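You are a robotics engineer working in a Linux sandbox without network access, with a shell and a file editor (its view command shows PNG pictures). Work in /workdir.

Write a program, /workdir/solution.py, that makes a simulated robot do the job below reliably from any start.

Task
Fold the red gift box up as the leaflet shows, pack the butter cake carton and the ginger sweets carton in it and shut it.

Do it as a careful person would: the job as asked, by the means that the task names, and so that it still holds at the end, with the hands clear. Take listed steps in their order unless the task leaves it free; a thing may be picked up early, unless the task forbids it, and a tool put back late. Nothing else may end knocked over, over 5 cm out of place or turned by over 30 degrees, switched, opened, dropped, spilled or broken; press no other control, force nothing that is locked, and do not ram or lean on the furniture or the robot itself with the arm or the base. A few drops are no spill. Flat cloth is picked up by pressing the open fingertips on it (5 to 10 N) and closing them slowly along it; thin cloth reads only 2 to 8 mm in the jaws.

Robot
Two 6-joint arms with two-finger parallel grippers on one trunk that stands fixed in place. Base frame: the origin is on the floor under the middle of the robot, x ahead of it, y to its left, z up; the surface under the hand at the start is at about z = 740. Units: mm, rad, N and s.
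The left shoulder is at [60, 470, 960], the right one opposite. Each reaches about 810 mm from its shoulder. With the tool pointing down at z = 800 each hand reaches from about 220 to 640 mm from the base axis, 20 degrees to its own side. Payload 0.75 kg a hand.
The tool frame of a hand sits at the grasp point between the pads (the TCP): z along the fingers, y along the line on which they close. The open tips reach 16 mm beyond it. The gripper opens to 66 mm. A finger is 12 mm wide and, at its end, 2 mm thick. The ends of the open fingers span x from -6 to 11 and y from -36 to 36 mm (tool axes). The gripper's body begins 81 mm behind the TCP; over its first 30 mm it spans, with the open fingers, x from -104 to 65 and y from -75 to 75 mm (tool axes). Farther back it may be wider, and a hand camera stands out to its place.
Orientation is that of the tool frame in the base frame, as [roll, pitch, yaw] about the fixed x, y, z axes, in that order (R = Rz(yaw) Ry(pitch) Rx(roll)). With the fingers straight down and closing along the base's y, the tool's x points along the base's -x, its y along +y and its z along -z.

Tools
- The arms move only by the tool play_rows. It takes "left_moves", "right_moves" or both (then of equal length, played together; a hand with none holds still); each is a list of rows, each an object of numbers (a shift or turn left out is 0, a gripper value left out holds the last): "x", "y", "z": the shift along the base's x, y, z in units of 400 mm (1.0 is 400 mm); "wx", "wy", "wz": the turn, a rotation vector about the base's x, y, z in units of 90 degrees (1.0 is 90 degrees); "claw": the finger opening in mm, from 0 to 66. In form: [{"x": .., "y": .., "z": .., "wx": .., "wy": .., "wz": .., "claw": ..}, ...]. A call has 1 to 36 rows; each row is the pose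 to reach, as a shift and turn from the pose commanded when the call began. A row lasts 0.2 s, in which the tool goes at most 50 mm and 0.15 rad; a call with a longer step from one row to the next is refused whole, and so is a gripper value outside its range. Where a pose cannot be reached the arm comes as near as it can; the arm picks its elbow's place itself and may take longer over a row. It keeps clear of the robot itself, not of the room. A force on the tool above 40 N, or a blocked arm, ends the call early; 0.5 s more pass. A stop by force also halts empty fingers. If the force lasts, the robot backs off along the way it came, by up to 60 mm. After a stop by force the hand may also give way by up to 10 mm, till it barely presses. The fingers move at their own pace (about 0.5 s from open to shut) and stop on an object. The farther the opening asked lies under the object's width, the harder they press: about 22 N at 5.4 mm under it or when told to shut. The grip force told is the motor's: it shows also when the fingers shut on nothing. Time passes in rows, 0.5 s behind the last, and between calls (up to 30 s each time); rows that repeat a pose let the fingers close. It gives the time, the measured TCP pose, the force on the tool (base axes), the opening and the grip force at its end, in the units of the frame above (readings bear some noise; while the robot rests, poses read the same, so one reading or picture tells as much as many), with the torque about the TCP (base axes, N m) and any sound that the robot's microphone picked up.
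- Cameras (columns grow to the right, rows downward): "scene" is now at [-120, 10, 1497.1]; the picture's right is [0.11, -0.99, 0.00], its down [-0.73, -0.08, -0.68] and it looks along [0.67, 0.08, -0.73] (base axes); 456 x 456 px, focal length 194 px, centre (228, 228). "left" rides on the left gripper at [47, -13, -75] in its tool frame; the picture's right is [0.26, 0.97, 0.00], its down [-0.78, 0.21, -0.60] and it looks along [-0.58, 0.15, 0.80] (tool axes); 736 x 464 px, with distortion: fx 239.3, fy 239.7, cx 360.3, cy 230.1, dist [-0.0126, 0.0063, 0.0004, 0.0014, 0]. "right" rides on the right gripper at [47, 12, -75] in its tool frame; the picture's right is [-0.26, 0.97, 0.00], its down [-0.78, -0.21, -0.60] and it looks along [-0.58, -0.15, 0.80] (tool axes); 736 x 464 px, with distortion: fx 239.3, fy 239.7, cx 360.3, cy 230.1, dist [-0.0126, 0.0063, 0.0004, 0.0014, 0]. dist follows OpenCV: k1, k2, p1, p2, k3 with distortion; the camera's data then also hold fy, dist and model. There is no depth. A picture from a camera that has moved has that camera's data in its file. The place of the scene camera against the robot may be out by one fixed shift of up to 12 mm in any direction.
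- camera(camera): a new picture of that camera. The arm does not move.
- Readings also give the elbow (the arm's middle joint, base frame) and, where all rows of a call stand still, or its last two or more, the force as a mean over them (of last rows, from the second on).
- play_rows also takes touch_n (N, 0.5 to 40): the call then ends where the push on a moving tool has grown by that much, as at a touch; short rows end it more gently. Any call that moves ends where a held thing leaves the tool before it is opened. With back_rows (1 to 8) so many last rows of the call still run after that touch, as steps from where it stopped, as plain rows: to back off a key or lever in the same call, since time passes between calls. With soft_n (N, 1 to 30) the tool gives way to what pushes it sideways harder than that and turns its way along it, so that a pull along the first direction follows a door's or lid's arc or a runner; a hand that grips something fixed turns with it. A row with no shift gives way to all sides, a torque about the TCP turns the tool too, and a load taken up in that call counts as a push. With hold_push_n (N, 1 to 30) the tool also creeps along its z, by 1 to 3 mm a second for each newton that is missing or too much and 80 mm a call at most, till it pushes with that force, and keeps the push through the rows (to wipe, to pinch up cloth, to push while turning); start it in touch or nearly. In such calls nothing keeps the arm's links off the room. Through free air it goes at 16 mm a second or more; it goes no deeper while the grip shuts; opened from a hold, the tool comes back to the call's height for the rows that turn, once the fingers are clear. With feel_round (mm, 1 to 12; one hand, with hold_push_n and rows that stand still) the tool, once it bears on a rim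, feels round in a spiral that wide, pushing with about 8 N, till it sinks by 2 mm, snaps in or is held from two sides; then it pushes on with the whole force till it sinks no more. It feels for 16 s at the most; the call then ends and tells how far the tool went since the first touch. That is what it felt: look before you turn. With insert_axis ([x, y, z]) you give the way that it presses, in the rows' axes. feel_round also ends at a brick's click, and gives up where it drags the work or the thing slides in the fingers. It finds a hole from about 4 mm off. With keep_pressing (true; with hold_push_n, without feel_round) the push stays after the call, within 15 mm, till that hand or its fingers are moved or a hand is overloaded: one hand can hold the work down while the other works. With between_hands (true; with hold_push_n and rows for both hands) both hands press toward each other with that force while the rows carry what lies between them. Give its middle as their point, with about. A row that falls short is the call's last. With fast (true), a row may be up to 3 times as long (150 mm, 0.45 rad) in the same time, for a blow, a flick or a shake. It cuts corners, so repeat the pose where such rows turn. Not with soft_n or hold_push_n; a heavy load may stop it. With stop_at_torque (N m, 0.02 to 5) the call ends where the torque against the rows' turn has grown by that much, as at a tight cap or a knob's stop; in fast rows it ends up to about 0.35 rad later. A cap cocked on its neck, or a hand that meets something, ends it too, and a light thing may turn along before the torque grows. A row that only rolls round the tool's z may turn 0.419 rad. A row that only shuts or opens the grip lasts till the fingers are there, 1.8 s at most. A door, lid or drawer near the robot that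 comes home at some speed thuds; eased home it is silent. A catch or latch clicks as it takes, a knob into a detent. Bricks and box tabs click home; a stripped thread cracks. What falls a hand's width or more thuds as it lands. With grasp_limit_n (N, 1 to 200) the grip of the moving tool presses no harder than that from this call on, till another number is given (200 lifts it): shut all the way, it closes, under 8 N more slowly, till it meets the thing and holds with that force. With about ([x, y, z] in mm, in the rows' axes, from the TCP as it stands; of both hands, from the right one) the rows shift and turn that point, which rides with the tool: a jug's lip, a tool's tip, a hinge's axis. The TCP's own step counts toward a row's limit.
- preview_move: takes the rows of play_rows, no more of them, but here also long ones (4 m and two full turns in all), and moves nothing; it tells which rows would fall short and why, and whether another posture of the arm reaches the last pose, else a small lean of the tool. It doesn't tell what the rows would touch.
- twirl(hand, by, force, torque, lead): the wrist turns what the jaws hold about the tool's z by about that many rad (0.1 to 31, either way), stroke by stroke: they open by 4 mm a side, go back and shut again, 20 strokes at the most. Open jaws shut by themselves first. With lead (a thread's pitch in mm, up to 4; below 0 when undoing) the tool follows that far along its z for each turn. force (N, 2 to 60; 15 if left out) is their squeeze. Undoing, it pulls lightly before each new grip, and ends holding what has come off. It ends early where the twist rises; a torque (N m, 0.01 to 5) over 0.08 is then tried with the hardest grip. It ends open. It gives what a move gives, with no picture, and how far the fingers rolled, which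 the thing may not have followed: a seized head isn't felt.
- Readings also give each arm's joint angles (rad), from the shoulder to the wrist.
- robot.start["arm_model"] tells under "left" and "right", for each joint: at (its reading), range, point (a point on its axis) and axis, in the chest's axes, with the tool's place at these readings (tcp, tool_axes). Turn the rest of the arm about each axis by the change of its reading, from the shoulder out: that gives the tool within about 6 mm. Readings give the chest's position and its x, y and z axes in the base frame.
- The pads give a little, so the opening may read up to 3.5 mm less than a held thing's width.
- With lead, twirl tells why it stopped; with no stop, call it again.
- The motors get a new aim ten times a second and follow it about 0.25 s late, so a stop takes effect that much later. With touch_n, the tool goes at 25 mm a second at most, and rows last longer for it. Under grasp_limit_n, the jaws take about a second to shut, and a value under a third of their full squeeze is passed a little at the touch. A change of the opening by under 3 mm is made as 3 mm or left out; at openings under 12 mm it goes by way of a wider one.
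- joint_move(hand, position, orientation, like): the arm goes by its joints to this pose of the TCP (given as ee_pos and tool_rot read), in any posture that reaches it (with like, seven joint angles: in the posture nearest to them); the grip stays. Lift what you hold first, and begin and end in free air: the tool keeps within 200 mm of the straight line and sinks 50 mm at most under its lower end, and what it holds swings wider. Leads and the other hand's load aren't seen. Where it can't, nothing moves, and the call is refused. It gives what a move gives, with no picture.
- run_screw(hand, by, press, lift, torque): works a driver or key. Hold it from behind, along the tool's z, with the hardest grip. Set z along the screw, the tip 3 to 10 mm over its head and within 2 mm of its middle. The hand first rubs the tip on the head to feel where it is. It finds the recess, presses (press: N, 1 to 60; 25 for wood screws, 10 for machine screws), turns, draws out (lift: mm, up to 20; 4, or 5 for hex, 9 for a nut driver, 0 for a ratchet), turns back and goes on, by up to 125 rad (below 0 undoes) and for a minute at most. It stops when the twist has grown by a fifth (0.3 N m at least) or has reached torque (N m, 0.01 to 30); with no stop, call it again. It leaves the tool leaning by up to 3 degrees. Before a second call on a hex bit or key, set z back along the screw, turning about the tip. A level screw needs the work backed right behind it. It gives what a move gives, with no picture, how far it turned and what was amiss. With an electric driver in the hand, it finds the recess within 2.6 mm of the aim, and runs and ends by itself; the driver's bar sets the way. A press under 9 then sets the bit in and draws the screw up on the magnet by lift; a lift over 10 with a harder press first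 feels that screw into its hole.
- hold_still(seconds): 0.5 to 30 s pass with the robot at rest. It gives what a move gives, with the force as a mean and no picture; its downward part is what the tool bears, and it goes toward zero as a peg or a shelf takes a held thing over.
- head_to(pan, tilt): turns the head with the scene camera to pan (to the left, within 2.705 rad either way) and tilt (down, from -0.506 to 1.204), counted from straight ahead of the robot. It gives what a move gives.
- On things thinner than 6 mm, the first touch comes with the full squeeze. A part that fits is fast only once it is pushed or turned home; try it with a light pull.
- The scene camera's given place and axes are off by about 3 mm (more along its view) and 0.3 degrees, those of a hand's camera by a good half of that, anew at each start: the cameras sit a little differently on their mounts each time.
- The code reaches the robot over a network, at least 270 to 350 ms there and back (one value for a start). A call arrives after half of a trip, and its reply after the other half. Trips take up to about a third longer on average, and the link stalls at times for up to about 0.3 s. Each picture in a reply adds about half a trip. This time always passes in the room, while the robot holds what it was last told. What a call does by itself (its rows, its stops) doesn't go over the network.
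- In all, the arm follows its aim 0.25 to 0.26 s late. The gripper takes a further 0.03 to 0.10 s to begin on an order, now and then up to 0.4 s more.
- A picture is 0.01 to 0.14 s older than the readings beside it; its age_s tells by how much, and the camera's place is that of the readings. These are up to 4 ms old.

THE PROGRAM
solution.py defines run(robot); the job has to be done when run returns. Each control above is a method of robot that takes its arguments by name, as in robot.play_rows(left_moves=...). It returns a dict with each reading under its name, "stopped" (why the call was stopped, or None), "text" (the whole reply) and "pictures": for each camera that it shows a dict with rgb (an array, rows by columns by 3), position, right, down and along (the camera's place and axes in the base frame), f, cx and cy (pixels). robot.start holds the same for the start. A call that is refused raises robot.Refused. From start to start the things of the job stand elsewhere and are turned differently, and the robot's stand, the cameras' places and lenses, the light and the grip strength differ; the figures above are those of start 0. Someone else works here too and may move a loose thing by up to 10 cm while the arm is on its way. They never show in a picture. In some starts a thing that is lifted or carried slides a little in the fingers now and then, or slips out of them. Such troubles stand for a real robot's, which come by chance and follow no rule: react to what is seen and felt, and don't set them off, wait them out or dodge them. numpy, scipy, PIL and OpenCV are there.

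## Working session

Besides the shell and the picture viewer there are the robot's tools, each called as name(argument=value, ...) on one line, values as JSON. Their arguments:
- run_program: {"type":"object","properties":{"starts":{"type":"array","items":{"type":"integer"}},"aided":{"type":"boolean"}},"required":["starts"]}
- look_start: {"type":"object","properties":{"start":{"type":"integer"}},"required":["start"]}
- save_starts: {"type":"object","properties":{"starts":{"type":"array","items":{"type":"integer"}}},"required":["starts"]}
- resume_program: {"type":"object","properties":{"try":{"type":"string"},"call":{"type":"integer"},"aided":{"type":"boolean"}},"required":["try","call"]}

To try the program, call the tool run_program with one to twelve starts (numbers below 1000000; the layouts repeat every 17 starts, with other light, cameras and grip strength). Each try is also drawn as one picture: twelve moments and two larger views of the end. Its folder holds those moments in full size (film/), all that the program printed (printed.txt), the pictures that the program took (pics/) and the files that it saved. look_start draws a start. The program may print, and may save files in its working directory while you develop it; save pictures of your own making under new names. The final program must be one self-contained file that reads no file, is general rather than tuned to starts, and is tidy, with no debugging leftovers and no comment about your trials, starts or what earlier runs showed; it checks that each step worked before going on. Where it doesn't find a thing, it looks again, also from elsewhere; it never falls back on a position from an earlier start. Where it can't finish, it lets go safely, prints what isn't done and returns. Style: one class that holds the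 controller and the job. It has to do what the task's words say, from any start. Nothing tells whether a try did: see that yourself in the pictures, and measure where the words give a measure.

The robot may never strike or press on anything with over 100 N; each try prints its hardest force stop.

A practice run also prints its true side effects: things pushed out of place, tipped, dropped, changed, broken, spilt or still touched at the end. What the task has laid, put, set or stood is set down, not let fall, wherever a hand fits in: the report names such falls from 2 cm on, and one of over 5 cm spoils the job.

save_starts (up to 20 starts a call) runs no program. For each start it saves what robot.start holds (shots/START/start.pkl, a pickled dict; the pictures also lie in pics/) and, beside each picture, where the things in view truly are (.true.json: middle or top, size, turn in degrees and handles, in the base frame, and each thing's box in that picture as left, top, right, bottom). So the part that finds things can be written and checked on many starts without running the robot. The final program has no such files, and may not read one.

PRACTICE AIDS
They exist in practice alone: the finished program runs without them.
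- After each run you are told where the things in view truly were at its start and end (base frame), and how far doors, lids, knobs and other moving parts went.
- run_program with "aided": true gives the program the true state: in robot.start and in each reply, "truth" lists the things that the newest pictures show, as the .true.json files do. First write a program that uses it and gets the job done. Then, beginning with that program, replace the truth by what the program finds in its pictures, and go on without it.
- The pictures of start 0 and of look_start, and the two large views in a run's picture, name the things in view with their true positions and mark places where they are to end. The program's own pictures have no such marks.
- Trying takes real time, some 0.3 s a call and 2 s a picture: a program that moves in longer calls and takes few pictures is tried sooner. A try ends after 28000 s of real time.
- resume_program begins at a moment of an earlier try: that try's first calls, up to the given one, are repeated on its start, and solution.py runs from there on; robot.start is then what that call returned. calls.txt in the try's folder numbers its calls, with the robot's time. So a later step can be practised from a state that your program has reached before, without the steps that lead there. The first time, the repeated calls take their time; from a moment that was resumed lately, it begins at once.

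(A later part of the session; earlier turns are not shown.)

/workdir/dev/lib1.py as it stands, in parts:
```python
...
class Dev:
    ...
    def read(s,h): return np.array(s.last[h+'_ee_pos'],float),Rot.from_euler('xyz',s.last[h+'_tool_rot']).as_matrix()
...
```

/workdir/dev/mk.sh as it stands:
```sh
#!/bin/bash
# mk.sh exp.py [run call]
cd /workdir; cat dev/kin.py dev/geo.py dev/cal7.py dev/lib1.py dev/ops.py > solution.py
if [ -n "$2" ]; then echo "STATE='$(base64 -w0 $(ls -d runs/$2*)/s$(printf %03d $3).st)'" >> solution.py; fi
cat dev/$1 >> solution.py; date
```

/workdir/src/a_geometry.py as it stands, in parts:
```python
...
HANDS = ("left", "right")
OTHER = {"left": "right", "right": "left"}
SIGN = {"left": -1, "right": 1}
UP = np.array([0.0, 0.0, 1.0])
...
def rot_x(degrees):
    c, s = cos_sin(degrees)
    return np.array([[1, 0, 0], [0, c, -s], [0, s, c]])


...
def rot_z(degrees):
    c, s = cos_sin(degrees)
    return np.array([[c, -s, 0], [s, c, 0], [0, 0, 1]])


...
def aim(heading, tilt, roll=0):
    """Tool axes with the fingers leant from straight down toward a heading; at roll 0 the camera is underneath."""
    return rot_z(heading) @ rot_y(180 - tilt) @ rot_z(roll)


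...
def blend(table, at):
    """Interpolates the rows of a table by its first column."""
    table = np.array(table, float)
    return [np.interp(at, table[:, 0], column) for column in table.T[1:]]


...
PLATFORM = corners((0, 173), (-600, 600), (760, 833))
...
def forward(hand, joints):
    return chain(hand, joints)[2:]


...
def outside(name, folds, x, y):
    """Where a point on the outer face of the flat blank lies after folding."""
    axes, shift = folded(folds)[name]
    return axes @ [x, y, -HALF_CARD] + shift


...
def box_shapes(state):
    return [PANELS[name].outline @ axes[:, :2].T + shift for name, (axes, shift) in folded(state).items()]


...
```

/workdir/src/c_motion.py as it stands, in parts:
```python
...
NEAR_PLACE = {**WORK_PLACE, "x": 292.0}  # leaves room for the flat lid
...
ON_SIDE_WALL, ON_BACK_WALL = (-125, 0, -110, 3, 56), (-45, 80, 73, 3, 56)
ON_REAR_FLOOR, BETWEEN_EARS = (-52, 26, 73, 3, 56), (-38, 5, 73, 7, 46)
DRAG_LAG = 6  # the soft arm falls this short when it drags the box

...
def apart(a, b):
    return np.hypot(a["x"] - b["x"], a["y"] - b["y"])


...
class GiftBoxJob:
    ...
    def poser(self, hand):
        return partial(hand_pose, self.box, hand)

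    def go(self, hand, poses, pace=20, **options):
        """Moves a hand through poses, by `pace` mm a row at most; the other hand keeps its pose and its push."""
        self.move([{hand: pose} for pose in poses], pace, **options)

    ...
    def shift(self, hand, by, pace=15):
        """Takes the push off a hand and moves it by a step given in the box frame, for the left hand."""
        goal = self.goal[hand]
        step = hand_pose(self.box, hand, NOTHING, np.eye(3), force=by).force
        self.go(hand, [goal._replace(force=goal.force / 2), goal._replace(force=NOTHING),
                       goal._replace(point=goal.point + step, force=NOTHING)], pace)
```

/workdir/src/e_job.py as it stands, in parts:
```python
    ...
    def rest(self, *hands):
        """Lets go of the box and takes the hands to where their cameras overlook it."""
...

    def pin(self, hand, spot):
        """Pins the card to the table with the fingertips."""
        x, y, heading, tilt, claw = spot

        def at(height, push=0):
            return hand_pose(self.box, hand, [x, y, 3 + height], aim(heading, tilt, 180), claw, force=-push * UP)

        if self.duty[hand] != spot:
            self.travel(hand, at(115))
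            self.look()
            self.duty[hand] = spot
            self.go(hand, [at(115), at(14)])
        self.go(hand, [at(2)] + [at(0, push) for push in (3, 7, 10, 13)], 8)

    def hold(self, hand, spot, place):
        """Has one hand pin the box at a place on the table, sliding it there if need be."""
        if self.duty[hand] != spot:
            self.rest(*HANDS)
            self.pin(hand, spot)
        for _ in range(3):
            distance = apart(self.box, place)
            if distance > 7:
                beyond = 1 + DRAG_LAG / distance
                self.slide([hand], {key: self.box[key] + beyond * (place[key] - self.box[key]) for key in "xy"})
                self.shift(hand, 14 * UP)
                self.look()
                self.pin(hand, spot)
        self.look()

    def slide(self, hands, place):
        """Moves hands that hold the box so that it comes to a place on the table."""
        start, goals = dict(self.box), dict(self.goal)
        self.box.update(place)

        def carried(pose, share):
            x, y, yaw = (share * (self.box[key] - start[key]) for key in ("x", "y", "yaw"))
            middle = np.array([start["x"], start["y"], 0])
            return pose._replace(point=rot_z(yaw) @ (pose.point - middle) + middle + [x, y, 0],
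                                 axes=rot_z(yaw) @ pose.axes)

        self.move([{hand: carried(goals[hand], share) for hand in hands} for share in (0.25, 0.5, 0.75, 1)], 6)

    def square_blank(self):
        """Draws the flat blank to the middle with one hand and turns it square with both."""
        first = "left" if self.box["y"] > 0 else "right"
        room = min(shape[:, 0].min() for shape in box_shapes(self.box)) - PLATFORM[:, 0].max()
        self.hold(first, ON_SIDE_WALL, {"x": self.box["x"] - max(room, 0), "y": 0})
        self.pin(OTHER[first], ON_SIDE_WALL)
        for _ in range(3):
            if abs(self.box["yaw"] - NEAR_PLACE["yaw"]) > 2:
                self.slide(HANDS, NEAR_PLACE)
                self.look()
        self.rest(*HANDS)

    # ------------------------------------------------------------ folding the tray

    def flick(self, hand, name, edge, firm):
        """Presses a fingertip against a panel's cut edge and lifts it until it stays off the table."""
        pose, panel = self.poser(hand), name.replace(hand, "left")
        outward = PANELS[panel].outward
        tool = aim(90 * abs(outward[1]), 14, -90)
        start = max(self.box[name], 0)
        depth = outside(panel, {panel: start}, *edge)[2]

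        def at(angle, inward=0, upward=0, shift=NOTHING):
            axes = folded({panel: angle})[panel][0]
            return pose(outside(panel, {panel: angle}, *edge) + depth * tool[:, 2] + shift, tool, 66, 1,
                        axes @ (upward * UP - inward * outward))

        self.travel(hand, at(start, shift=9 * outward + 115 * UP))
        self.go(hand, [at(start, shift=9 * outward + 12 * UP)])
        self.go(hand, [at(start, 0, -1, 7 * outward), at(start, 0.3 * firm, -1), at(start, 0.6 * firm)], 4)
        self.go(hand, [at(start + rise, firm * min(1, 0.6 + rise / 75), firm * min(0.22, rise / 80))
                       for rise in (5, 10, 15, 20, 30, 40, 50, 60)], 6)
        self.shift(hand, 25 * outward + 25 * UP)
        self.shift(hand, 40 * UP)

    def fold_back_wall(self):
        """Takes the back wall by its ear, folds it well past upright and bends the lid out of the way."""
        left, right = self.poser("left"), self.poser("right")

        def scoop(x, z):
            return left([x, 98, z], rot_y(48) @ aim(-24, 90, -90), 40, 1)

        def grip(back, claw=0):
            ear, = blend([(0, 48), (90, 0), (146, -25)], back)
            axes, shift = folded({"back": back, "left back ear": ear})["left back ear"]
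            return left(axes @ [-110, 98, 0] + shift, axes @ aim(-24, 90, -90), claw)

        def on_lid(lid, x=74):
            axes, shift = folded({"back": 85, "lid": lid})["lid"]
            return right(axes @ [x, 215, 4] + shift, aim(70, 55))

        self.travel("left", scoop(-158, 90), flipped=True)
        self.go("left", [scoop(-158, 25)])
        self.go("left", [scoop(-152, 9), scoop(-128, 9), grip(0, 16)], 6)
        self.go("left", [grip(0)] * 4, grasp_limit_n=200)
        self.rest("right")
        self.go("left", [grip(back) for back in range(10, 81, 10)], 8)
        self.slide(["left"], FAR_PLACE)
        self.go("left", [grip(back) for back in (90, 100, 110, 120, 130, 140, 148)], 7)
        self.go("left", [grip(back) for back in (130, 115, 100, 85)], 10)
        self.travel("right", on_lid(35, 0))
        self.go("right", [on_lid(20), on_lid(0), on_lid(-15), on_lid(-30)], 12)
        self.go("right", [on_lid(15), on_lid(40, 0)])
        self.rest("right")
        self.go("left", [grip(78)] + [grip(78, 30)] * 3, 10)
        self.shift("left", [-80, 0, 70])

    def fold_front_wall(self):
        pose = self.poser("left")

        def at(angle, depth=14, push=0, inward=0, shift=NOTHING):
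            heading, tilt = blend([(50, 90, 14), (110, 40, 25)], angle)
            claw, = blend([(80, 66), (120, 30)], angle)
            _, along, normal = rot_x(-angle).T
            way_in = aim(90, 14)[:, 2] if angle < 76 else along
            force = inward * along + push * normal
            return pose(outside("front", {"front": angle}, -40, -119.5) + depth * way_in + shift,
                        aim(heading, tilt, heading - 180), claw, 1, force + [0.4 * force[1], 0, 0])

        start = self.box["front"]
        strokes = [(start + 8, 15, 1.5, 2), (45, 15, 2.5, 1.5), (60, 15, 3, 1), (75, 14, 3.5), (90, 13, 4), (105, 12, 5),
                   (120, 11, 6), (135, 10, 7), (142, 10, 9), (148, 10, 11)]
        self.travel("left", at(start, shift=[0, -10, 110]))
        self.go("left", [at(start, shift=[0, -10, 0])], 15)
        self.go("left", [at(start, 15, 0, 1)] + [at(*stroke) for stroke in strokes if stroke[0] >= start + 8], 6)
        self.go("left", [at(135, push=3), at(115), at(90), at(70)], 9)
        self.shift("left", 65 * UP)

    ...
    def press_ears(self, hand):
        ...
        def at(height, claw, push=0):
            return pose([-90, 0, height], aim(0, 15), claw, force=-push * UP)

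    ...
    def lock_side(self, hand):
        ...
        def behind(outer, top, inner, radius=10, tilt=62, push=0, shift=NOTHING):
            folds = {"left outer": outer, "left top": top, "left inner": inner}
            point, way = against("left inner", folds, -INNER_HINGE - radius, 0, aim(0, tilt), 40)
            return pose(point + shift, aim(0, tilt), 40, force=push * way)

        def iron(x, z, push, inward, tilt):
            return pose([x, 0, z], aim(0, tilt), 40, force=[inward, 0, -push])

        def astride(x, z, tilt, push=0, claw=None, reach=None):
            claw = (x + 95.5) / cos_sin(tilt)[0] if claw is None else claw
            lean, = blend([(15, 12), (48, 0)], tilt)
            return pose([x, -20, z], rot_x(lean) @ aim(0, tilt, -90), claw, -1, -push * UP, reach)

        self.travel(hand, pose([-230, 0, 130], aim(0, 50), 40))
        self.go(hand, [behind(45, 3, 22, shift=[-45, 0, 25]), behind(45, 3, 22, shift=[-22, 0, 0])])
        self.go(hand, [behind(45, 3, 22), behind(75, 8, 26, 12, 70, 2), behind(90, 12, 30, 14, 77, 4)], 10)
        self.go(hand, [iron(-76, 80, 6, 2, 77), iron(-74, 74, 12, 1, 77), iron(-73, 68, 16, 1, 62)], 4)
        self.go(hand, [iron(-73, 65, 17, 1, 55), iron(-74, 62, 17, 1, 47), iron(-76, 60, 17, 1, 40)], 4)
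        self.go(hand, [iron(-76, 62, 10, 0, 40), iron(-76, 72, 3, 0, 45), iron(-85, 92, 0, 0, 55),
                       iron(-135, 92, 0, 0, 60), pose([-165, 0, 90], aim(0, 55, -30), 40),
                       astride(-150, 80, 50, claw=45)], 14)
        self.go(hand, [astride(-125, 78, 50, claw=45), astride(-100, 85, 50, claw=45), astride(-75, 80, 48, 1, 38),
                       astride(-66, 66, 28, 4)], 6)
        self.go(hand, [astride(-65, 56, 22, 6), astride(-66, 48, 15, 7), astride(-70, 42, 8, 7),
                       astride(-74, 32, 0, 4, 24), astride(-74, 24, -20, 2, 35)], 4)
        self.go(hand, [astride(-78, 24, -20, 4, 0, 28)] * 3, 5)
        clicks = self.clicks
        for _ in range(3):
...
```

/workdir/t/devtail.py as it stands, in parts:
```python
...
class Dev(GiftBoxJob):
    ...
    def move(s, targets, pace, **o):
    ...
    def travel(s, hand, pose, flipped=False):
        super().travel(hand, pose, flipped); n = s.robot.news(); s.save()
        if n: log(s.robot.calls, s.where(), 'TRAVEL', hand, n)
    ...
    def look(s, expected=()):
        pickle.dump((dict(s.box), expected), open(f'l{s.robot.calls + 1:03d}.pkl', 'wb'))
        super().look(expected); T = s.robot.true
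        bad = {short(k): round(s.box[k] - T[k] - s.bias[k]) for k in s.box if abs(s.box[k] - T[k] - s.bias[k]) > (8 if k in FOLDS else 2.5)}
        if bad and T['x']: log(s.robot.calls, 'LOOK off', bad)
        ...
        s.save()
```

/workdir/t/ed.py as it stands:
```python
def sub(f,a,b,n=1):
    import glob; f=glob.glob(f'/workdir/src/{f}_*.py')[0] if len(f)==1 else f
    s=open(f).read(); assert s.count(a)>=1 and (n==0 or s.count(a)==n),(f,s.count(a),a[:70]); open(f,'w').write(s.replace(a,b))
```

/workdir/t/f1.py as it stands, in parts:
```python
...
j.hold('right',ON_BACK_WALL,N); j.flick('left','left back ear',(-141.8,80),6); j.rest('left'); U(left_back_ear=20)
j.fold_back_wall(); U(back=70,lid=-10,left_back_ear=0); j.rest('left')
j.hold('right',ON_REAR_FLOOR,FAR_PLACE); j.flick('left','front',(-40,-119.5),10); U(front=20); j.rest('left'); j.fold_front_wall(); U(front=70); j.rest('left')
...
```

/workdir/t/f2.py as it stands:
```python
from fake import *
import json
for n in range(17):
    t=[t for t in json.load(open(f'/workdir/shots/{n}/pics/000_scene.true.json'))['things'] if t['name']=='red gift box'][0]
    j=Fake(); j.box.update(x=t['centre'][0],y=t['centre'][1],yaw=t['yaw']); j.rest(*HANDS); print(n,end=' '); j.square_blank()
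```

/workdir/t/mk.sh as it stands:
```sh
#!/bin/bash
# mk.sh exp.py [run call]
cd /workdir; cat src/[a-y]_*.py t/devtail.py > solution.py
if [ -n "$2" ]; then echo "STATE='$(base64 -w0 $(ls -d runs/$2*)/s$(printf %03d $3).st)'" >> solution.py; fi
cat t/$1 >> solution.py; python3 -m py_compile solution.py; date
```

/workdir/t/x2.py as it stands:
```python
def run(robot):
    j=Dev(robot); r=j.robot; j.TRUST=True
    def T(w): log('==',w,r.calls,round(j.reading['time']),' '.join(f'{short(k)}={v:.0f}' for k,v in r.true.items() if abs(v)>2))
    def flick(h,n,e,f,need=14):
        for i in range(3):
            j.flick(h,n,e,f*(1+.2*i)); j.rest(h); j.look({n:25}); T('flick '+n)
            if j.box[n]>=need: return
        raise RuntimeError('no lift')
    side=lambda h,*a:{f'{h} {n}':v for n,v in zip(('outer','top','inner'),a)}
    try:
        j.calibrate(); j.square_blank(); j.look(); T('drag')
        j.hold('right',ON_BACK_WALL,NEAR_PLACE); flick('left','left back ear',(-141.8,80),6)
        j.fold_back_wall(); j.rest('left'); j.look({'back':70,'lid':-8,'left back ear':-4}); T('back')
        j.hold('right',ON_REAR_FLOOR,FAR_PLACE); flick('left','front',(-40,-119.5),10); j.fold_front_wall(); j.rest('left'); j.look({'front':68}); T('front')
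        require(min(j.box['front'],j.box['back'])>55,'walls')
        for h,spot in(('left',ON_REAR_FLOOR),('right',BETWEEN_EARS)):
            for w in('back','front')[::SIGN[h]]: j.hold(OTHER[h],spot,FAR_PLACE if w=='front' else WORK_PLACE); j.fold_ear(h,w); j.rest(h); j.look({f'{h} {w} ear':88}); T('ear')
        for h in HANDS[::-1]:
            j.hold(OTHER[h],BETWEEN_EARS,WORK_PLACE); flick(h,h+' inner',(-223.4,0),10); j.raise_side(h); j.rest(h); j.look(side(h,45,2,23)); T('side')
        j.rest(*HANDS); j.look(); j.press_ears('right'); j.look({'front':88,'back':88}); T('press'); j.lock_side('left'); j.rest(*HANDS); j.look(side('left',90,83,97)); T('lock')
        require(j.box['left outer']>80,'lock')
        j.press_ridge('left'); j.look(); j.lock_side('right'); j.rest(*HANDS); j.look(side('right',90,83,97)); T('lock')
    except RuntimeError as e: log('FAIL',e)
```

run_program(starts=[0,1,14], aided=true)

```text
start 0: the program ran to its end; ended at 283 s after 162 calls; force stops 0; side effects: month box is still touched; picture: runs/067_start0/film.png
truly, at the start (base frame, mm): red gift box middle [357.0, -31.0, 741.0], turned -112.0 degrees; butter cake carton middle [430.0, 350.0, 750.0], turned -140.0 degrees; red gift box inside top [361.0, -33.0, 743.0], turned -112.0 degrees; ginger sweets carton middle [431.0, -326.0, 749.0], turned 28.0 degrees; red gift box left front ear middle [319.0, 108.0, 741.0], turned to -0.0 degrees (shut 90.0, open 0.0); red gift box left outer wall middle [403.0, 85.0, 741.0], turned to -0.0 degrees (shut 90.0, open 0.0); red gift box left wall top middle [416.0, 118.0, 741.0], turned to 0.0 degrees (shut 90.0, open 0.0); red gift box left inner wall middle [428.0, 149.0, 741.0], turned to 0.0 degrees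 (shut 90.0, open 0.0); red gift box front wall middle [275.0, 1.0, 741.0], turned to 0.0 degrees (shut 90.0, open 0.0); red gift box right outer wall middle [311.0, -147.0, 741.0], turned to -0.0 degrees (shut 90.0, open 0.0); red gift box right wall top middle [298.0, -180.0, 741.0], turned to 0.0 degrees (shut 90.0, open 0.0); red gift box right back ear middle [395.0, -170.0, 741.0], turned to 0.0 degrees (shut 90.0, open 0.0); red gift box right inner wall middle [285.0, -212.0, 741.0], turned to 0.0 degrees (shut 90.0, open 0.0); red gift box left back ear middle [480.0, 44.0, 741.0], turned to 0.0 degrees (shut 90.0, open 0.0); red gift box right front ear middle [234.0, -106.0, 741.0], turned to -0.0 degrees (shut 90.0, open 0.0); red gift box back wall middle [439.0, -64.0, 741.0], turned to -0.0 degrees (shut 90.0, open 0.0)
truly, at the end (base frame, mm): red gift box middle [406.0, -2.0, 741.0], turned -76.0 degrees; butter cake carton middle [430.0, 350.0, 750.0], turned -140.0 degrees; red gift box inside top [410.0, -1.0, 743.0], turned -76.0 degrees; ginger sweets carton middle [431.0, -326.0, 749.0], turned 28.0 degrees; red gift box back wall middle [474.0, 15.0, 770.0], turned to 64.6 degrees (shut 90.0, open 0.0); red gift box right outer wall middle [436.0, -123.0, 742.0], turned to 0.1 degrees (shut 90.0, open 0.0); red gift box right back ear middle [502.0, -96.0, 769.0], turned to -1.1 degrees (shut 90.0, open 0.0); red gift box right wall top middle [445.0, -157.0, 742.0], turned to 0.5 degrees (shut 90.0, open 0.0); red gift box front wall middle [322.0, -23.0, 749.0], turned to 13.7 degrees (shut 90.0, open 0.0); red gift box right front ear middle [351.0, -134.0, 749.0], turned to 0.5 degrees (shut 90.0, open 0.0); red gift box lid middle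 [510.0, 24.0, 848.0], turned to -0.5 degrees (shut 90.0, open 0.0); red gift box right lid wing middle [536.0, -78.0, 848.0], turned to 0.0 degrees (shut 90.0, open 0.0); red gift box right inner wall middle [453.0, -190.0, 742.0], turned to 0.0 degrees (shut 90.0, open 0.0); red gift box left front ear middle [295.0, 89.0, 749.0], turned to 1.1 degrees (shut 90.0, open 0.0); red gift box left back ear middle [447.0, 127.0, 768.0], turned to -3.7 degrees (shut 90.0, open 0.0); red gift box left outer wall middle [375.0, 120.0, 742.0], turned to 0.0 degrees (shut 90.0, open 0.0)
truly, parts that move: red gift box left front ear turns from 90 (shut) to 0 (open) degrees: -0 at the start, -0 to 2.3 on the way, 1.1 at the end; red gift box left outer wall turns from 90 (shut) to 0 (open) degrees: -0 at the start, -0 to 3.2 on the way, 0 at the end; red gift box left wall top turns from 90 (shut) to 0 (open) degrees: 0 at the start, 0 to 1.2 on the way, 0.8 at the end; red gift box left inner wall turns from 90 (shut) to 0 (open) degrees: 0 at the start, 0 to 0.6 on the way, 0.6 at the end; red gift box front wall turns from 90 (shut) to 0 (open) degrees: 0 at the start, 0 to 36.2 on the way, 13.7 at the end; red gift box right outer wall turns from 90 (shut) to 0 (open) degrees: -0 at the start, -0 to 0.6 on the way, 0.1 at the end; red gift box right wall top turns from 90 (shut) to 0 (open) degrees: 0 at the start, 0 to 0.5 on the way, 0.5 at the end; red gift box right back ear turns from 90 (shut) to 0 (open) degrees: 0 at the start, -1.1 to 0.1 on the way, -1.1 at the end

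start 1: the program ran to its end; ended at 276 s after 150 calls; force stops 1, the hardest at 40 N; side effects: month box front is still touched; picture: runs/067_start1/film.png
truly, at the start (base frame, mm): red gift box middle [352.0, 19.0, 741.0], turned -60.0 degrees; butter cake carton middle [434.0, 337.0, 750.0], turned -26.0 degrees; red gift box inside top [355.0, 21.0, 743.0], turned -60.0 degrees; ginger sweets carton middle [429.0, -320.0, 749.0], turned 123.0 degrees; red gift box right front ear middle [335.0, -124.0, 741.0], turned to -0.0 degrees (shut 90.0, open 0.0); red gift box right outer wall middle [415.0, -89.0, 741.0], turned to -0.0 degrees (shut 90.0, open 0.0); red gift box right wall top middle [432.0, -119.0, 741.0], turned to 0.0 degrees (shut 90.0, open 0.0); red gift box front wall middle [276.0, -25.0, 741.0], turned to 0.0 degrees (shut 90.0, open 0.0); red gift box right inner wall middle [450.0, -148.0, 741.0], turned to 0.0 degrees (shut 90.0, open 0.0); red gift box left outer wall middle [289.0, 127.0, 741.0], turned to -0.0 degrees (shut 90.0, open 0.0); red gift box left back ear middle [369.0, 162.0, 741.0], turned to 0.0 degrees (shut 90.0, open 0.0); red gift box left wall top middle [271.0, 157.0, 741.0], turned to 0.0 degrees (shut 90.0, open 0.0); red gift box left inner wall middle [254.0, 187.0, 741.0], turned to 0.0 degrees (shut 90.0, open 0.0); red gift box right back ear middle [485.0, -36.0, 741.0], turned to 0.0 degrees (shut 90.0, open 0.0); red gift box back wall middle [428.0, 64.0, 741.0], turned to -0.0 degrees (shut 90.0, open 0.0); red gift box left front ear middle [219.0, 75.0, 741.0], turned to -0.0 degrees (shut 90.0, open 0.0)
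truly, at the end (base frame, mm): red gift box middle [388.0, 6.0, 741.0], turned -98.0 degrees; butter cake carton middle [434.0, 337.0, 750.0], turned -26.0 degrees; red gift box inside top [391.0, 5.0, 743.0], turned -98.0 degrees; ginger sweets carton middle [429.0, -320.0, 749.0], turned 123.0 degrees; red gift box front wall middle [355.0, 10.0, 761.0], turned to 140.5 degrees (shut 90.0, open 0.0); red gift box right outer wall middle [370.0, -118.0, 742.0], turned to 0.1 degrees (shut 90.0, open 0.0); red gift box right back ear middle [440.0, -118.0, 769.0], turned to -1.1 degrees (shut 90.0, open 0.0); red gift box back wall middle [456.0, -4.0, 771.0], turned to 66.8 degrees (shut 90.0, open 0.0); red gift box right front ear middle [336.0, -103.0, 764.0], turned to -9.5 degrees (shut 90.0, open 0.0); red gift box left front ear middle [368.0, 124.0, 764.0], turned to -9.5 degrees (shut 90.0, open 0.0); red gift box left outer wall middle [405.0, 129.0, 742.0], turned to 0.1 degrees (shut 90.0, open 0.0); red gift box left back ear middle [470.0, 110.0, 770.0], turned to 3.5 degrees (shut 90.0, open 0.0); red gift box right wall top middle [365.0, -153.0, 742.0], turned to 0.0 degrees (shut 90.0, open 0.0); red gift box left wall top middle [410.0, 164.0, 742.0], turned to 0.9 degrees (shut 90.0, open 0.0); red gift box right lid wing middle [482.0, -114.0, 847.0], turned to 0.0 degrees (shut 90.0, open 0.0); red gift box lid middle [497.0, -10.0, 846.0], turned to -8.5 degrees (shut 90.0, open 0.0)
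truly, parts that move: red gift box right front ear turns from 90 (shut) to 0 (open) degrees: -0 at the start, -9.6 to -0 on the way, -9.5 at the end; red gift box right outer wall turns from 90 (shut) to 0 (open) degrees: -0 at the start, -0 to 0.1 on the way, 0.1 at the end; red gift box right wall top turns from 90 (shut) to 0 (open) degrees: 0 at the start, 0 to 0.1 on the way, 0 at the end; red gift box front wall turns from 90 (shut) to 0 (open) degrees: 0 at the start, 0 to 140.5 on the way, 140.5 at the end; red gift box right inner wall turns from 90 (shut) to 0 (open) degrees: 0 at the start, -0.2 to 0 on the way, -0.2 at the end; red gift box left outer wall turns from 90 (shut) to 0 (open) degrees: -0 at the start, -0 to 3.4 on the way, 0.1 at the end; red gift box left back ear turns from 90 (shut) to 0 (open) degrees: 0 at the start, -22.3 to 59.7 on the way, 3.5 at the end; red gift box left wall top turns from 90 (shut) to 0 (open) degrees: 0 at the start, 0 to 1.2 on the way, 0.9 at the end

start 14: the program ran to its end; ended at 273 s after 154 calls; force stops 0; side effects: month box is still touched; picture: runs/067_start14/film.png
truly, at the start (base frame, mm): red gift box middle [326.0, -22.0, 741.0], turned -64.0 degrees; butter cake carton middle [391.0, 305.0, 750.0], turned 162.0 degrees; red gift box inside top [329.0, -20.0, 743.0], turned -64.0 degrees; ginger sweets carton middle [339.0, -379.0, 749.0], turned 154.0 degrees; red gift box left back ear middle [352.0, 120.0, 741.0], turned to 0.0 degrees (shut 90.0, open 0.0); red gift box left outer wall middle [270.0, 90.0, 741.0], turned to -0.0 degrees (shut 90.0, open 0.0); red gift box left wall top middle [255.0, 122.0, 741.0], turned to 0.0 degrees (shut 90.0,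 open 0.0); red gift box left inner wall middle [240.0, 152.0, 741.0], turned to 0.0 degrees (shut 90.0, open 0.0); red gift box left lid wing middle [436.0, 150.0, 741.0], turned to 0.0 degrees (shut 90.0, open 0.0); red gift box back wall middle [405.0, 18.0, 741.0], turned to -0.0 degrees (shut 90.0, open 0.0); red gift box left front ear middle [197.0, 43.0, 741.0], turned to -0.0 degrees (shut 90.0, open 0.0); red gift box lid middle [482.0, 56.0, 741.0], turned to -0.0 degrees (shut 90.0, open 0.0); red gift box front wall middle [247.0, -61.0, 741.0], turned to 0.0 degrees (shut 90.0, open 0.0); red gift box tuck flap middle [556.0, 93.0, 741.0], turned to -0.0 degrees (shut 90.0, open 0.0); red gift box right back ear middle [454.0, -86.0, 741.0], turned to 0.0 degrees (shut 90.0, open 0.0); red gift box right front ear middle [299.0, -163.0, 741.0], turned to -0.0 degrees (shut 90.0, open 0.0)
truly, at the end (base frame, mm): red gift box middle [402.0, 3.0, 741.0], turned -73.0 degrees; butter cake carton middle [391.0, 305.0, 750.0], turned 162.0 degrees; red gift box inside top [406.0, 4.0, 743.0], turned -73.0 degrees; ginger sweets carton middle [339.0, -379.0, 749.0], turned 154.0 degrees; red gift box right outer wall middle [438.0, -117.0, 742.0], turned to 0.1 degrees (shut 90.0, open 0.0); red gift box back wall middle [470.0, 24.0, 770.0], turned to 63.2 degrees (shut 90.0, open 0.0); red gift box right back ear middle [503.0, -87.0, 768.0], turned to -1.1 degrees (shut 90.0, open 0.0); red gift box right wall top middle [448.0, -150.0, 742.0], turned to 0.1 degrees (shut 90.0, open 0.0); red gift box front wall middle [319.0, -22.0, 748.0], turned to 11.2 degrees (shut 90.0, open 0.0); red gift box right front ear middle [353.0, -132.0, 748.0], turned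 to 0.4 degrees (shut 90.0, open 0.0); red gift box right lid wing middle [541.0, -65.0, 845.0], turned to 0.1 degrees (shut 90.0, open 0.0); red gift box lid middle [511.0, 36.0, 845.0], turned to -3.9 degrees (shut 90.0, open 0.0); red gift box right inner wall middle [458.0, -183.0, 742.0], turned to -0.0 degrees (shut 90.0, open 0.0); red gift box left front ear middle [287.0, 89.0, 748.0], turned to 1.1 degrees (shut 90.0, open 0.0); red gift box left back ear middle [438.0, 134.0, 768.0], turned to -3.4 degrees (shut 90.0, open 0.0); red gift box left outer wall middle [367.0, 123.0, 742.0], turned to 0.0 degrees (shut 90.0, open 0.0)
truly, parts that move: red gift box left back ear turns from 90 (shut) to 0 (open) degrees: 0 at the start, -22.7 to 58.4 on the way, -3.4 at the end; red gift box left outer wall turns from 90 (shut) to 0 (open) degrees: -0 at the start, -0.1 to 2.6 on the way, 0 at the end; red gift box left wall top turns from 90 (shut) to 0 (open) degrees: 0 at the start, 0 to 0.4 on the way, 0.4 at the end; red gift box left inner wall turns from 90 (shut) to 0 (open) degrees: 0 at the start, 0 to 0.1 on the way, 0.1 at the end; red gift box left lid wing turns from 90 (shut) to 0 (open) degrees: 0 at the start, 0 to 0.1 on the way, 0.1 at the end; red gift box back wall turns from 90 (shut) to 0 (open) degrees: -0 at the start, -0 to 141.6 on the way, 63.2 at the end; red gift box left front ear turns from 90 (shut) to 0 (open) degrees: -0 at the start, -0 to 2.1 on the way, 1.1 at the end; red gift box lid turns from 90 (shut) to 0 (open) degrees: -0 at the start, -17.7 to -0 on the way, -3.9 at the end
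```

```bash
cd /workdir; cut -c1-130 runs/067_start1/log.txt | sed 's/fold_//'; for s in 0 14; do echo; grep "== drag" runs/067_start$s/log.txt; sed -n '/slide L.*x=3[78]/,$p' runs/067_start$s/log.txt | sed 's/fold_//'| grep -v "| $" | cut -c1-110; done
```

```text
1 rest TRAVEL left x=352 y=19 yaw=-60
cal [ 1.2 -0.4  0. ]
47 slide L -125,11,4 e0,11,1 F-9,8,23 c56 | x=339 y=5
48 hold L -124,0,16 e1,0,-1 F1,1,-6 c56 | x=334 y=0
59 slide L -123,-8,4 e2,-8,1 F-10,-14,26 c56 | x=305 y=-3 yaw=-80
59 slide R -129,5,4 e-4,5,1 F3,10,11 c55 | 
61 slide L -127,3,4 e1,-6,1 F-6,-10,24 c56 | x=298 y=0 yaw=-88
61 slide R -123,-23,4 e-5,9,1 F2,10,11 c55 | 
63 rest L -130,6,115 e0,0,0 F-1,-1,-7 c56 | x=296 yaw=-90
65 travel L -289,91,192 e0,1,2 F2,11,-2 c66 | y=2
== drag 71 115 x=295 yaw=-91
81 flick L -150,79,9 e1,-1,-3 F1,2,4 c66 | 
82 flick L -142,80,1 e0,0,1 F-15,-10,9 c66 | 
83 flick L -116,80,48 e1,0,2 F-12,-5,6 c66 | lbe=60
84 flick L -143,80,68 e-1,0,-3 F8,8,-5 c66 | lbe=28
85 flick L -143,81,108 e-1,1,-2 F-1,0,-7 c66 | 
== flick left back ear 88 144 lbe=28 x=295 y=3 yaw=-91
96 back_wall L -157,97,25 e1,-1,0 F-4,-8,4 c40 | 
97 back_wall L -104,100,15 e0,2,-1 F-6,-10,5 c16 | lbe=36
98 back_wall L -103,99,15 e1,1,-1 F-7,-10,10 c2 | lbe=46
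102 back_wall L -110,62,44 e0,0,1 F3,3,5 c2 | B=76 lbe=5 x=293
103 slide L -110,60,43 e0,-2,1 F-3,-10,9 c2 | lbe=7 x=374 y=5 yaw=-92
104 back_wall L -108,27,35 e0,1,5 F3,8,-5 c2 | B=141 lbe=-22 x=376 y=3
105 back_wall L -110,59,43 e0,0,0 F-2,-7,6 c2 | B=86 lfe=2 lbe=8 lo=3 x=372 y=6 yaw=-96 tilt=4
111 back_wall R 77,109,143 e3,-5,-1 F-14,-12,4 c0 | B=83 L=-24 x=375 yaw=-94
112 back_wall R -1,4,136 e-1,0,-4 F13,4,-4 c0 | B=84 L=-9
118 back_wall L -111,64,42 e-1,1,-1 F-4,-8,5 c30 | B=68 lbe=4 lo=0 x=377 tilt=0
119 back_wall L -190,62,111 e0,-1,-2 F3,10,-8 c30 | yaw=-92
== back 127 226 B=68 L=-9 lbe=4 x=376 y=5 yaw=-92
138 flick L -42,-131,10 e-2,-3,-2 F2,1,4 c66 | 
139 flick L -41,-118,1 e-1,1,1 F-15,-18,10 c66 | 
140 flick L -49,-89,40 e-9,-1,-14 F-4,-11,-2 c66 | F=43 x=386 yaw=-97
141 flick L -41,-114,78 e-1,-1,-2 F12,7,-5 c66 | F=18
142 flick L -40,-115,118 e0,-2,-2 F-1,0,-7 c66 | 
== flick front 146 260 F=18 B=67 L=-9 lbe=4 x=386 y=7 yaw=-97
149 front_wall L -40,-126,4 e0,-2,-2 F3,1,4 c66 | 
150 !! play_rows ['stopped in row 26 (left hand): the force on the tool passed its limit at 40 N (the readings are from after the 
150 front_wall L -36,-15,38 e4,-3,7 F1,1,2 c30 | F=140 B=67 lfe=-10 rfe=-10 x=388
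FAIL a move was stopped: stopped in row 26 (left hand): the force on the tool passed its limit at 40 N (the readings are from afte

== drag 73 119 x=311 y=-4 yaw=-95
111 slide L -109,61,42 e1,-1,0 F-3,-9,6 c2 | B=77 lbe=8 x=378 yaw=-93
112 back_wall L -108,26,34 e0,1,3 F3,8,-5 c2 | B=141 lbe=-21
113 back_wall L -110,60,43 e0,1,0 F-2,-8,5 c2 | B=86 lfe=2 lbe=9 lo=3 x=375 y=3 yaw=-97 tilt=5
119 back_wall R 75,112,142 e1,-1,-2 F-16,-11,3 c0 | B=81 L=-13 lbe=-30 lo=1 x=446 y=-20 yaw=-56 tilt=1
120 back_wall R 0,4,136 e0,0,-4 F13,5,-4 c0 | L=-1 lbe=-28 x=441 yaw=-59
126 back_wall L -111,63,41 e-1,0,-1 F-4,-8,5 c30 | B=70 lbe=-4 x=423 y=-18 yaw=-68
== back 135 236 B=70 lbe=-4 x=423 y=-18 yaw=-68
143 slide R -65,33,4 e-13,7,1 F1,16,11 c54 | B=65 x=394 y=-9
144 hold R -54,23,10 e-2,-3,-7 F9,17,-5 c56 | x=389 y=-5 yaw=-70
154 flick L -50,-87,38 e-10,1,-17 F-4,-10,-5 c66 | F=36 x=406 y=-2 yaw=-76
155 flick L -40,-114,75 e0,-1,-4 F0,0,-6 c66 | F=14
== flick front 160 276 F=14 B=65 lbe=-4 x=406 yaw=-76
FAIL the left hand cannot reach

== drag 71 116 x=292 yaw=-89
103 slide L -109,60,42 e1,-1,0 F-3,-9,7 c2 | lbe=8 x=375 y=0 yaw=-92
104 back_wall L -108,26,35 e0,0,4 F2,6,-3 c2 | F=2 B=142 lbe=-23 x=377 y=-2 tilt=2
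105 back_wall L -111,58,42 e-1,-1,-1 F-4,-8,5 c2 | B=85 lfe=2 lbe=7 lo=3 x=373 y=2 yaw=-94
111 back_wall R 78,110,143 e4,-4,-2 F-16,-11,3 c0 | B=82 L=-18 lbe=-22 lo=1 x=426 y=-17 yaw=-64
112 back_wall R 2,4,136 e2,0,-4 F12,5,-5 c0 | L=-5
118 back_wall L -113,64,40 e-3,1,-3 F-4,-7,4 c30 | B=69 lbe=-3 yaw=-66 tilt=0
== back 127 226 B=69 L=-5 lbe=-3 x=426 y=-17 yaw=-66
135 slide R -66,33,5 e-14,7,2 F2,17,14 c55 | B=63 x=392 y=-6
136 hold R -56,21,8 e-4,-5,-9 F3,9,-6 c56 | x=385 y=-2
139 pin R -52,27,4 e0,1,1 F-6,-11,21 c56 | x=387 y=0
146 flick L -51,-89,35 e-11,-1,-20 F-4,-11,-5 c66 | F=32 x=402 y=3 yaw=-73
147 flick L -42,-114,74 e-2,-1,-5 F0,0,-7 c66 | F=11
== flick front 152 266 F=11 B=63 L=-4 lbe=-3 x=402 y=3 yaw=-73
FAIL the left hand cannot reach
```

```bash
cd /workdir; sed -n '1,/== drag/p' runs/067_start0/log.txt | cut -c1-110; sed -n '1,/== drag/p' runs/067_start14/log.txt | cut -c1-110; sed -n 86,127p runs/067_start1/calls.txt | cut -c1-40 | tr '\n' ' '
```

```text
1 rest TRAVEL left x=357 y=-31 yaw=-112
cal [-3.   2.4  0.5]
47 slide R -127,10,4 e-2,10,1 F-13,6,21 c56 | x=337 y=-7
48 hold R -124,0,16 e1,0,-1 F3,2,-7 c56 | x=333 y=-4
59 slide L -133,7,3 e-8,7,0 F-1,9,14 c54 | x=320 y=-1 yaw=-104
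59 slide R -122,-7,4 e3,-8,1 F-7,-14,22 c56 | 
61 slide L -120,-46,4 e-6,7,1 F1,11,10 c55 | x=315 y=-4 yaw=-98
61 slide R -127,6,4 e1,-3,1 F-7,-10,24 c56 | 
63 !! play_rows ["left hand out of reach, approached as far as the arm can: row 4 (row 4: the arm would meet t
63 slide L -115,-58,4 e-9,29,1 F4,9,7 c56 | x=312 yaw=-95
63 slide R -126,8,4 e0,1,1 F-5,-4,25 c56 | 
== drag 73 119 x=311 y=-4 yaw=-95
1 rest TRAVEL left x=326 y=-22 yaw=-64
cal [0.9 1.  0. ]
47 slide R -134,-1,4 e-9,-1,1 F-12,-20,27 c55 | x=331 y=-4
48 hold R -125,-2,12 e0,-2,-5 F-2,-3,-6 c56 | y=-1
59 slide L -122,-5,4 e3,-5,1 F-8,-11,22 c56 | x=308 y=-5 yaw=-80
59 slide R -126,8,4 e-2,8,1 F8,12,9 c56 | 
61 slide L -126,3,4 e4,-5,1 F-4,-10,22 c56 | x=295 y=-3 yaw=-88
61 slide R -119,-28,5 e-4,8,2 F7,11,9 c56 | 
66 rest R -110,-40,115 e1,0,0 F-2,-1,-6 c56 | x=292
== drag 71 116 x=292 yaw=-89
86 144.3 s joint_move 87 144.6 s camera 88 145.1 s camera 89 147.1 s joint_move 90 148.6 s joint_move 91 150.5 s joint_move 92 152.4 s joint_move 93 153.9 s joint_move 94 155.5 s joint_move 95 156.7 s play_rows 96 158.4 s play_rows 97 161.0 s play_rows 98 162.9 s play_rows 99 165.7 s play_rows 100 167.8 s joint_move 101 169.5 s play_rows 102 175.2 s play_rows 103 179.2 s play_rows 104 184.3 s play_rows 105 187.8 s play_rows 106 189.6 s joint_move 107 191.3 s joint_move 108 193.1 s joint_move 109 194.8 s joint_move 110 196.2 s play_rows 111 200.3 s play_rows 112 203.0 s play_rows 113 204.7 s joint_move 114 206.5 s joint_move 115 208.2 s joint_move 116 210.0 s joint_move 117 211.9 s play_rows 118 213.9 s play_rows 119 216.8 s play_rows 120 218.5 s joint_move 121 220.2 s joint_move 122 222.1 s joint_move 123 223.8 s joint_move 124 225.9 s play_rows 125 226.2 s camera 126 226.8 s camera 127 227.3 s camera 
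```

```bash
cd /workdir/t
python3 - <<'E'
from ed import sub
s=open('/workdir/src/e_job.py').read()
a=s.index('        def on_lid('); b=s.index('        self.travel("left", scoop')
s=s[:a]+s[b:]
a=s.index('        self.go("left", [grip(back) for back in (130'); b=s.index('        self.shift("left", [-80')
s=s[:a]+'''        self.go("left", [grip(130), grip(115), grip(100), grip(97, 15), grip(90, 25), grip(78, 30)], 7)
'''+s[b:]
s=s.replace("folds it well past upright and bends the lid out of the way","and folds it well past upright").replace('by its ear, and','by its ear and').replace('left, right = self.poser("left"), self.poser("right")','pose = self.poser("left")').replace('return left(','return pose(')
a=s.index('    def hold(self'); b=s.index('    # ------------------------------------------------------------ folding the tray')
s=s[:a]+'''    def hold(self, hand, spot, place):
        """Has one hand pin the box at a place on the table, sliding it there if need be."""
        if self.duty[hand] != spot:
            self.rest(*HANDS)
            self.pin(hand, spot)
        for _ in range(3):
            if apart(self.box, place) > 8:
                self.slide([hand], {**place, "yaw": self.box["yaw"]})
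                self.shift(hand, 18 * UP)
                self.look()
                self.pin(hand, spot)
        self.look()

    def slide(self, hands, place):
        """Moves hands that hold the box so that it comes to a place on the table."""
        middle = np.array([self.box["x"], self.box["y"], 0])
        way = np.array([place[key] - self.box[key] for key in ("x", "y", "yaw")])
        way += np.clip(way, -DRAG_LAG, DRAG_LAG)
        self.box.update(place)

        def carried(pose, x, y, yaw):
            return pose._replace(point=rot_z(yaw) @ (pose.point - middle) + middle + [x, y, 0],
                                 axes=rot_z(yaw) @ pose.axes)

        self.move([{hand: carried(self.goal[hand], *(share * way)) for hand in hands}
                   for share in (0.25, 0.5, 0.75, 1)], 6)

    def square_blank(self):
        """Draws the flat blank to the middle with one hand and turns it square with both."""
        room = min(shape[:, 0].min() for shape in box_shapes(self.box)) - PLATFORM[:, 0].max()
        self.hold("left" if self.box["y"] > 0 else "right", ON_SIDE_WALL, {"x": self.box["x"] - max(room, 0), "y": 0})
        for _ in range(4):
            skew = self.box["yaw"] - NEAR_PLACE["yaw"]
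            if abs(skew) < 2.5:
                break
            for hand in HANDS:
                self.pin(hand, ON_SIDE_WALL, 14 if skew * SIGN[hand] > 0 else 7)
            self.slide(HANDS, NEAR_PLACE)
            for hand in HANDS:
                self.shift(hand, 18 * UP)
            self.look()
        self.rest(*HANDS)

'''+s[b:]
s=s.replace('def pin(self, hand, spot):','def pin(self, hand, spot, firm=14):').replace('[at(0, push) for push in (3, 7, 10, 13)]','[at(0, share * firm) for share in (0.25, 0.5, 0.75, 1)]')
s=s.replace('''            self.go(hand, [at(115), at(14)])
        self.go(hand, [at(2)]''','''            self.go(hand, [at(115), at(14)])
        self.go(hand, [at(14), at(2)]''')
s=s.replace("tool = aim(90 * abs(outward[1]), 14, -90)",'tool = aim(90, 14, -80) if name == "front" else aim(0, 14, -90)').replace("heading - 180","heading - 170")
s=s.replace("(120, 11, 6), (135, 10, 7), (142, 10, 9), (148, 10, 11)]","(120, 11, 5.5), (135, 10, 6), (145, 10, 7)]")
s=s.replace('''        start = self.box["front"]
        strokes = [(start + 8, 15,''','''        start = self.box["front"]
        under = min(14, outside("front", {"front": start}, 0, -119.5)[2] - 5)
        strokes = [(start + 8, under,''').replace("self.go(\"left\", [at(start, shift=[0, -10, 0])], 15)","self.go(\"left\", [at(start, under, shift=[0, -10, 0])], 15)").replace("at(start, 15, 0, 1)","at(start, under, 0, 1)")
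open('/workdir/src/e_job.py','w').write(s)
sub('c','DRAG_LAG = 6  # the soft arm falls this short when it drags the box','DRAG_LAG = np.array([5, 4, 1.5])  # in x, y and yaw, the soft arms fall this short when they drag the box')
sub('c','''the other hand keeps its pose and its push."""
        self.move([{hand: pose} for pose in poses], pace, **options)''','''if the other holds the box, it braces it."""
        targets, other = [{hand: pose} for pose in poses], OTHER[hand]
        if self.duty[other] and not self.duty[hand]:
            held = self.goal[other]
            for target in targets:
                target[other] = held._replace(force=np.r_[-target[hand].force[:2], held.force[2]])
        self.move(targets, pace, **options)''')
sub('/workdir/t/x2.py',"'lid':-8,",""); sub('/workdir/t/x2.py',"-119.5),10)","-119.5),8)"); sub('/workdir/t/x2.py',"(-223.4,0),10)","(-223.4,0),9)"); sub('/workdir/t/f1.py','lid=-10,','')
E
python3 f2.py | cut -c1-200;  python3 f1.py | grep -v "leaflet\|^\[" | uniq | cut -c1-200; ./mk.sh x2.py
```

```text
0 1 2 3 4 5 6 7 8 9 10 11 12 13 14 15 16 
pin +12 r  go cam/lid=2
flick +14 l  go cam/lid=3
flick +15 l  go cam/lid=3 rail/rail=5
flick +16 l  go rail/rail=5 cam/lid=3 f-/rail=0 rail/f-=0
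flick +18 l  go shift f-/rail=1 rail/f-=2 cam/lid=3
flick +19 l  go shift cam/lid=3
fold_front_wall +17 l  go cam/lid=3
fold_front_wall +18 l  go rail/rail=4 cam/lid=3 f-/rail=-2 rail/f-=-2
fold_front_wall +19 l  go cam/lid=3 f-/rail=2
fold_front_wall +20 l  go shift f-/rail=2 rail/f-=1 cam/lid=3
fold_ear +13 l  go cam/lid=3
fold_ear +11 l  go cam/lid=3 rail/platform=9
fold_ear +12 l  go cam/lid=3
fold_ear +13 l  go cam/lid=3
hold +3 r  go shift rest cam/lid=3
fold_ear +11 r  go rail/platform=9
lock_side +18 l  go rail/right wing=-11
lock_side +19 l  go rail/right wing=-11
lock_side +20 l  go rail/right wing=-11 rail/left inner=-10 cam/left inner=1
lock_side +21 l  go rail/left inner=-10 cam/left inner=-12 rail/right wing=-11 rail/left wing=-11
lock_side +22 l  go rail/left wing=-11 cam/left inner=-9 rail/right wing=-11
lock_side +25 l  go rail/right wing=-11
lock_side +27 l  go rail/right wing=-11 rail/left inner=3 d405/lid=-4 d405/left wing=-4
lock_side +29 l  go d405/lid=-3 rail/right wing=-11
lock_side +32 l  go d405/lid=-4 rail/right wing=-11 rail/left inner=1
lock_side +35 l  go rail/left inner=1 d405/lid=-3 rail/right wing=-11
lock_side +36 l  go rail/left inner=3 d405/lid=-4 rail/right wing=-11
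lock_side +32 l  go d405/lid=-4 rail/right wing=-11 rail/left inner=1
lock_side +35 l  go rail/left inner=1 d405/lid=-3 rail/right wing=-11
lock_side +36 l  go rail/left inner=3 d405/lid=-4 rail/right wing=-11
lock_side +32 l  go d405/lid=-4 rail/right wing=-11 rail/left inner=1
lock_side +35 l  go rail/left inner=1 d405/lid=-3 rail/right wing=-11
lock_side +36 l  go rail/left inner=3 d405/lid=-4 rail/right wing=-11
lock_side +37 l  go d405/lid=-3 rail/right wing=-11 d405/tuck=-3
<module> +14 r  go shift rest rail/right wing=-11 rail/lid=-4 rail/tuck=1
<module> +14 r travel rest rail/tuck=1
lock_side +20 r  go rail/right inner=-10 cam/right inner=1
lock_side +21 r  go rail/right inner=-10 cam/right inner=-12 rail/right wing=-11
lock_side +22 r  go rail/right wing=-11 cam/right inner=-9
lock_side +27 r  go rail/right inner=3 d405/lid=-4 d405/right wing=-4
lock_side +29 r  go d405/lid=-3
lock_side +32 r  go d405/lid=-4 rail/right inner=1
lock_side +35 r  go rail/right inner=1 d405/lid=-3
lock_side +36 r  go rail/right inner=3 d405/lid=-4
lock_side +32 r  go d405/lid=-4 rail/right inner=1
lock_side +35 r  go rail/right inner=1 d405/lid=-3
lock_side +36 r  go rail/right inner=3 d405/lid=-4
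lock_side +32 r  go d405/lid=-4 rail/right inner=1
lock_side +35 r  go rail/right inner=1 d405/lid=-3
lock_side +36 r  go rail/right inner=3 d405/lid=-4
lock_side +37 r  go d405/lid=-3 d405/tuck=-3
779.1999999999994
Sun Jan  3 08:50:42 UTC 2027
```

```bash
cd /workdir/t; python3 - <<'E'
from ed import sub
sub('e','-40, -119.5','-52, -119.5')
for f in('f1.py','x2.py'): sub('/workdir/t/'+f,'(-40,-119.5)','(-52,-119.5)')
sub('e','aim(0, 15), claw','aim(0, 30), claw'); sub('e','return pose([x, 0, z], aim(0, tilt), 40','return pose([x, -20, z], aim(0, tilt), 40'); sub('e','- radius, 0, aim(0, tilt), 40)','- radius, -20, aim(0, tilt), 40)')
sub('e','[(15, 12), (48, 0)]','[(15, 14), (48, 0)]'); sub('e','[-165, 0, 90]','[-165, -20, 90]')
E
python3 f1.py | grep -v "leaflet\|^\[" | sed 's/cam.lid=3//; s/rail.[a-z]* inner=[13]//' | grep = | sort -u | cut -c1-200; ./mk.sh x2.py
```

```text
<module> +14 r  go shift rest rail/right wing=-11 cam/right inner=-3
fold_ear +11 l  go  rail/platform=9
fold_ear +11 r  go rail/platform=9
fold_front_wall +18 l  go rail/rail=6 
lock_side +18 l  go rail/right wing=-11 cam/right inner=-3
lock_side +19 l  go rail/right wing=-11 cam/right inner=-3
lock_side +20 l  go rail/right wing=-11 cam/right inner=-3 rail/left inner=-10 cam/left inner=1
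lock_side +20 r  go rail/right inner=-10 cam/right inner=1
lock_side +21 l  go rail/left inner=-10 cam/left inner=-12 rail/right wing=-11 cam/right inner=-3
lock_side +21 r  go rail/right inner=-10 cam/right inner=-12
lock_side +22 l  go cam/left inner=-9 rail/right wing=-11 cam/right inner=-3
lock_side +22 r  go cam/right inner=-9
lock_side +25 l  go rail/right wing=-11 cam/right inner=-3
lock_side +27 l  go rail/right wing=-11 cam/right inner=-3 rail/left inner=2 d405/lid=-1 d405/left wing=0
lock_side +27 r  go rail/right inner=2 d405/lid=-1 d405/right wing=0
lock_side +29 l  go d405/lid=0 rail/right wing=-11 cam/right inner=-3
lock_side +29 r  go d405/lid=0
lock_side +32 l  go d405/lid=-1 rail/right wing=-11 cam/right inner=-3  d405/left wing=1
lock_side +32 r  go d405/lid=-1  d405/right wing=1
lock_side +35 l  go  d405/left wing=1 rail/right wing=-11 cam/right inner=-3
lock_side +35 r  go  d405/right wing=1
lock_side +36 l  go  d405/lid=-1 rail/right wing=-11 cam/right inner=-3
lock_side +36 r  go  d405/lid=-1
lock_side +37 l  go d405/lid=1 rail/right wing=-11 cam/right inner=-3 d405/left wing=2 d405/tuck=1
lock_side +37 r  go d405/lid=1 d405/right wing=2 d405/tuck=1
pin +12 r  go cam/lid=2
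press_ears +11 r  go cam/right inner=-3
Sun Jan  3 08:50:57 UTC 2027
```

```bash
cd /workdir/t; python3 - <<'E'
from ed import sub
sub('e','aim(0, 30), claw','rot_x(blend([(16, 5), (66, 0)], claw)[0]) @ aim(0, 15), claw')
E
./mk.sh x2.py
```

```text
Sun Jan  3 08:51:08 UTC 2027
```

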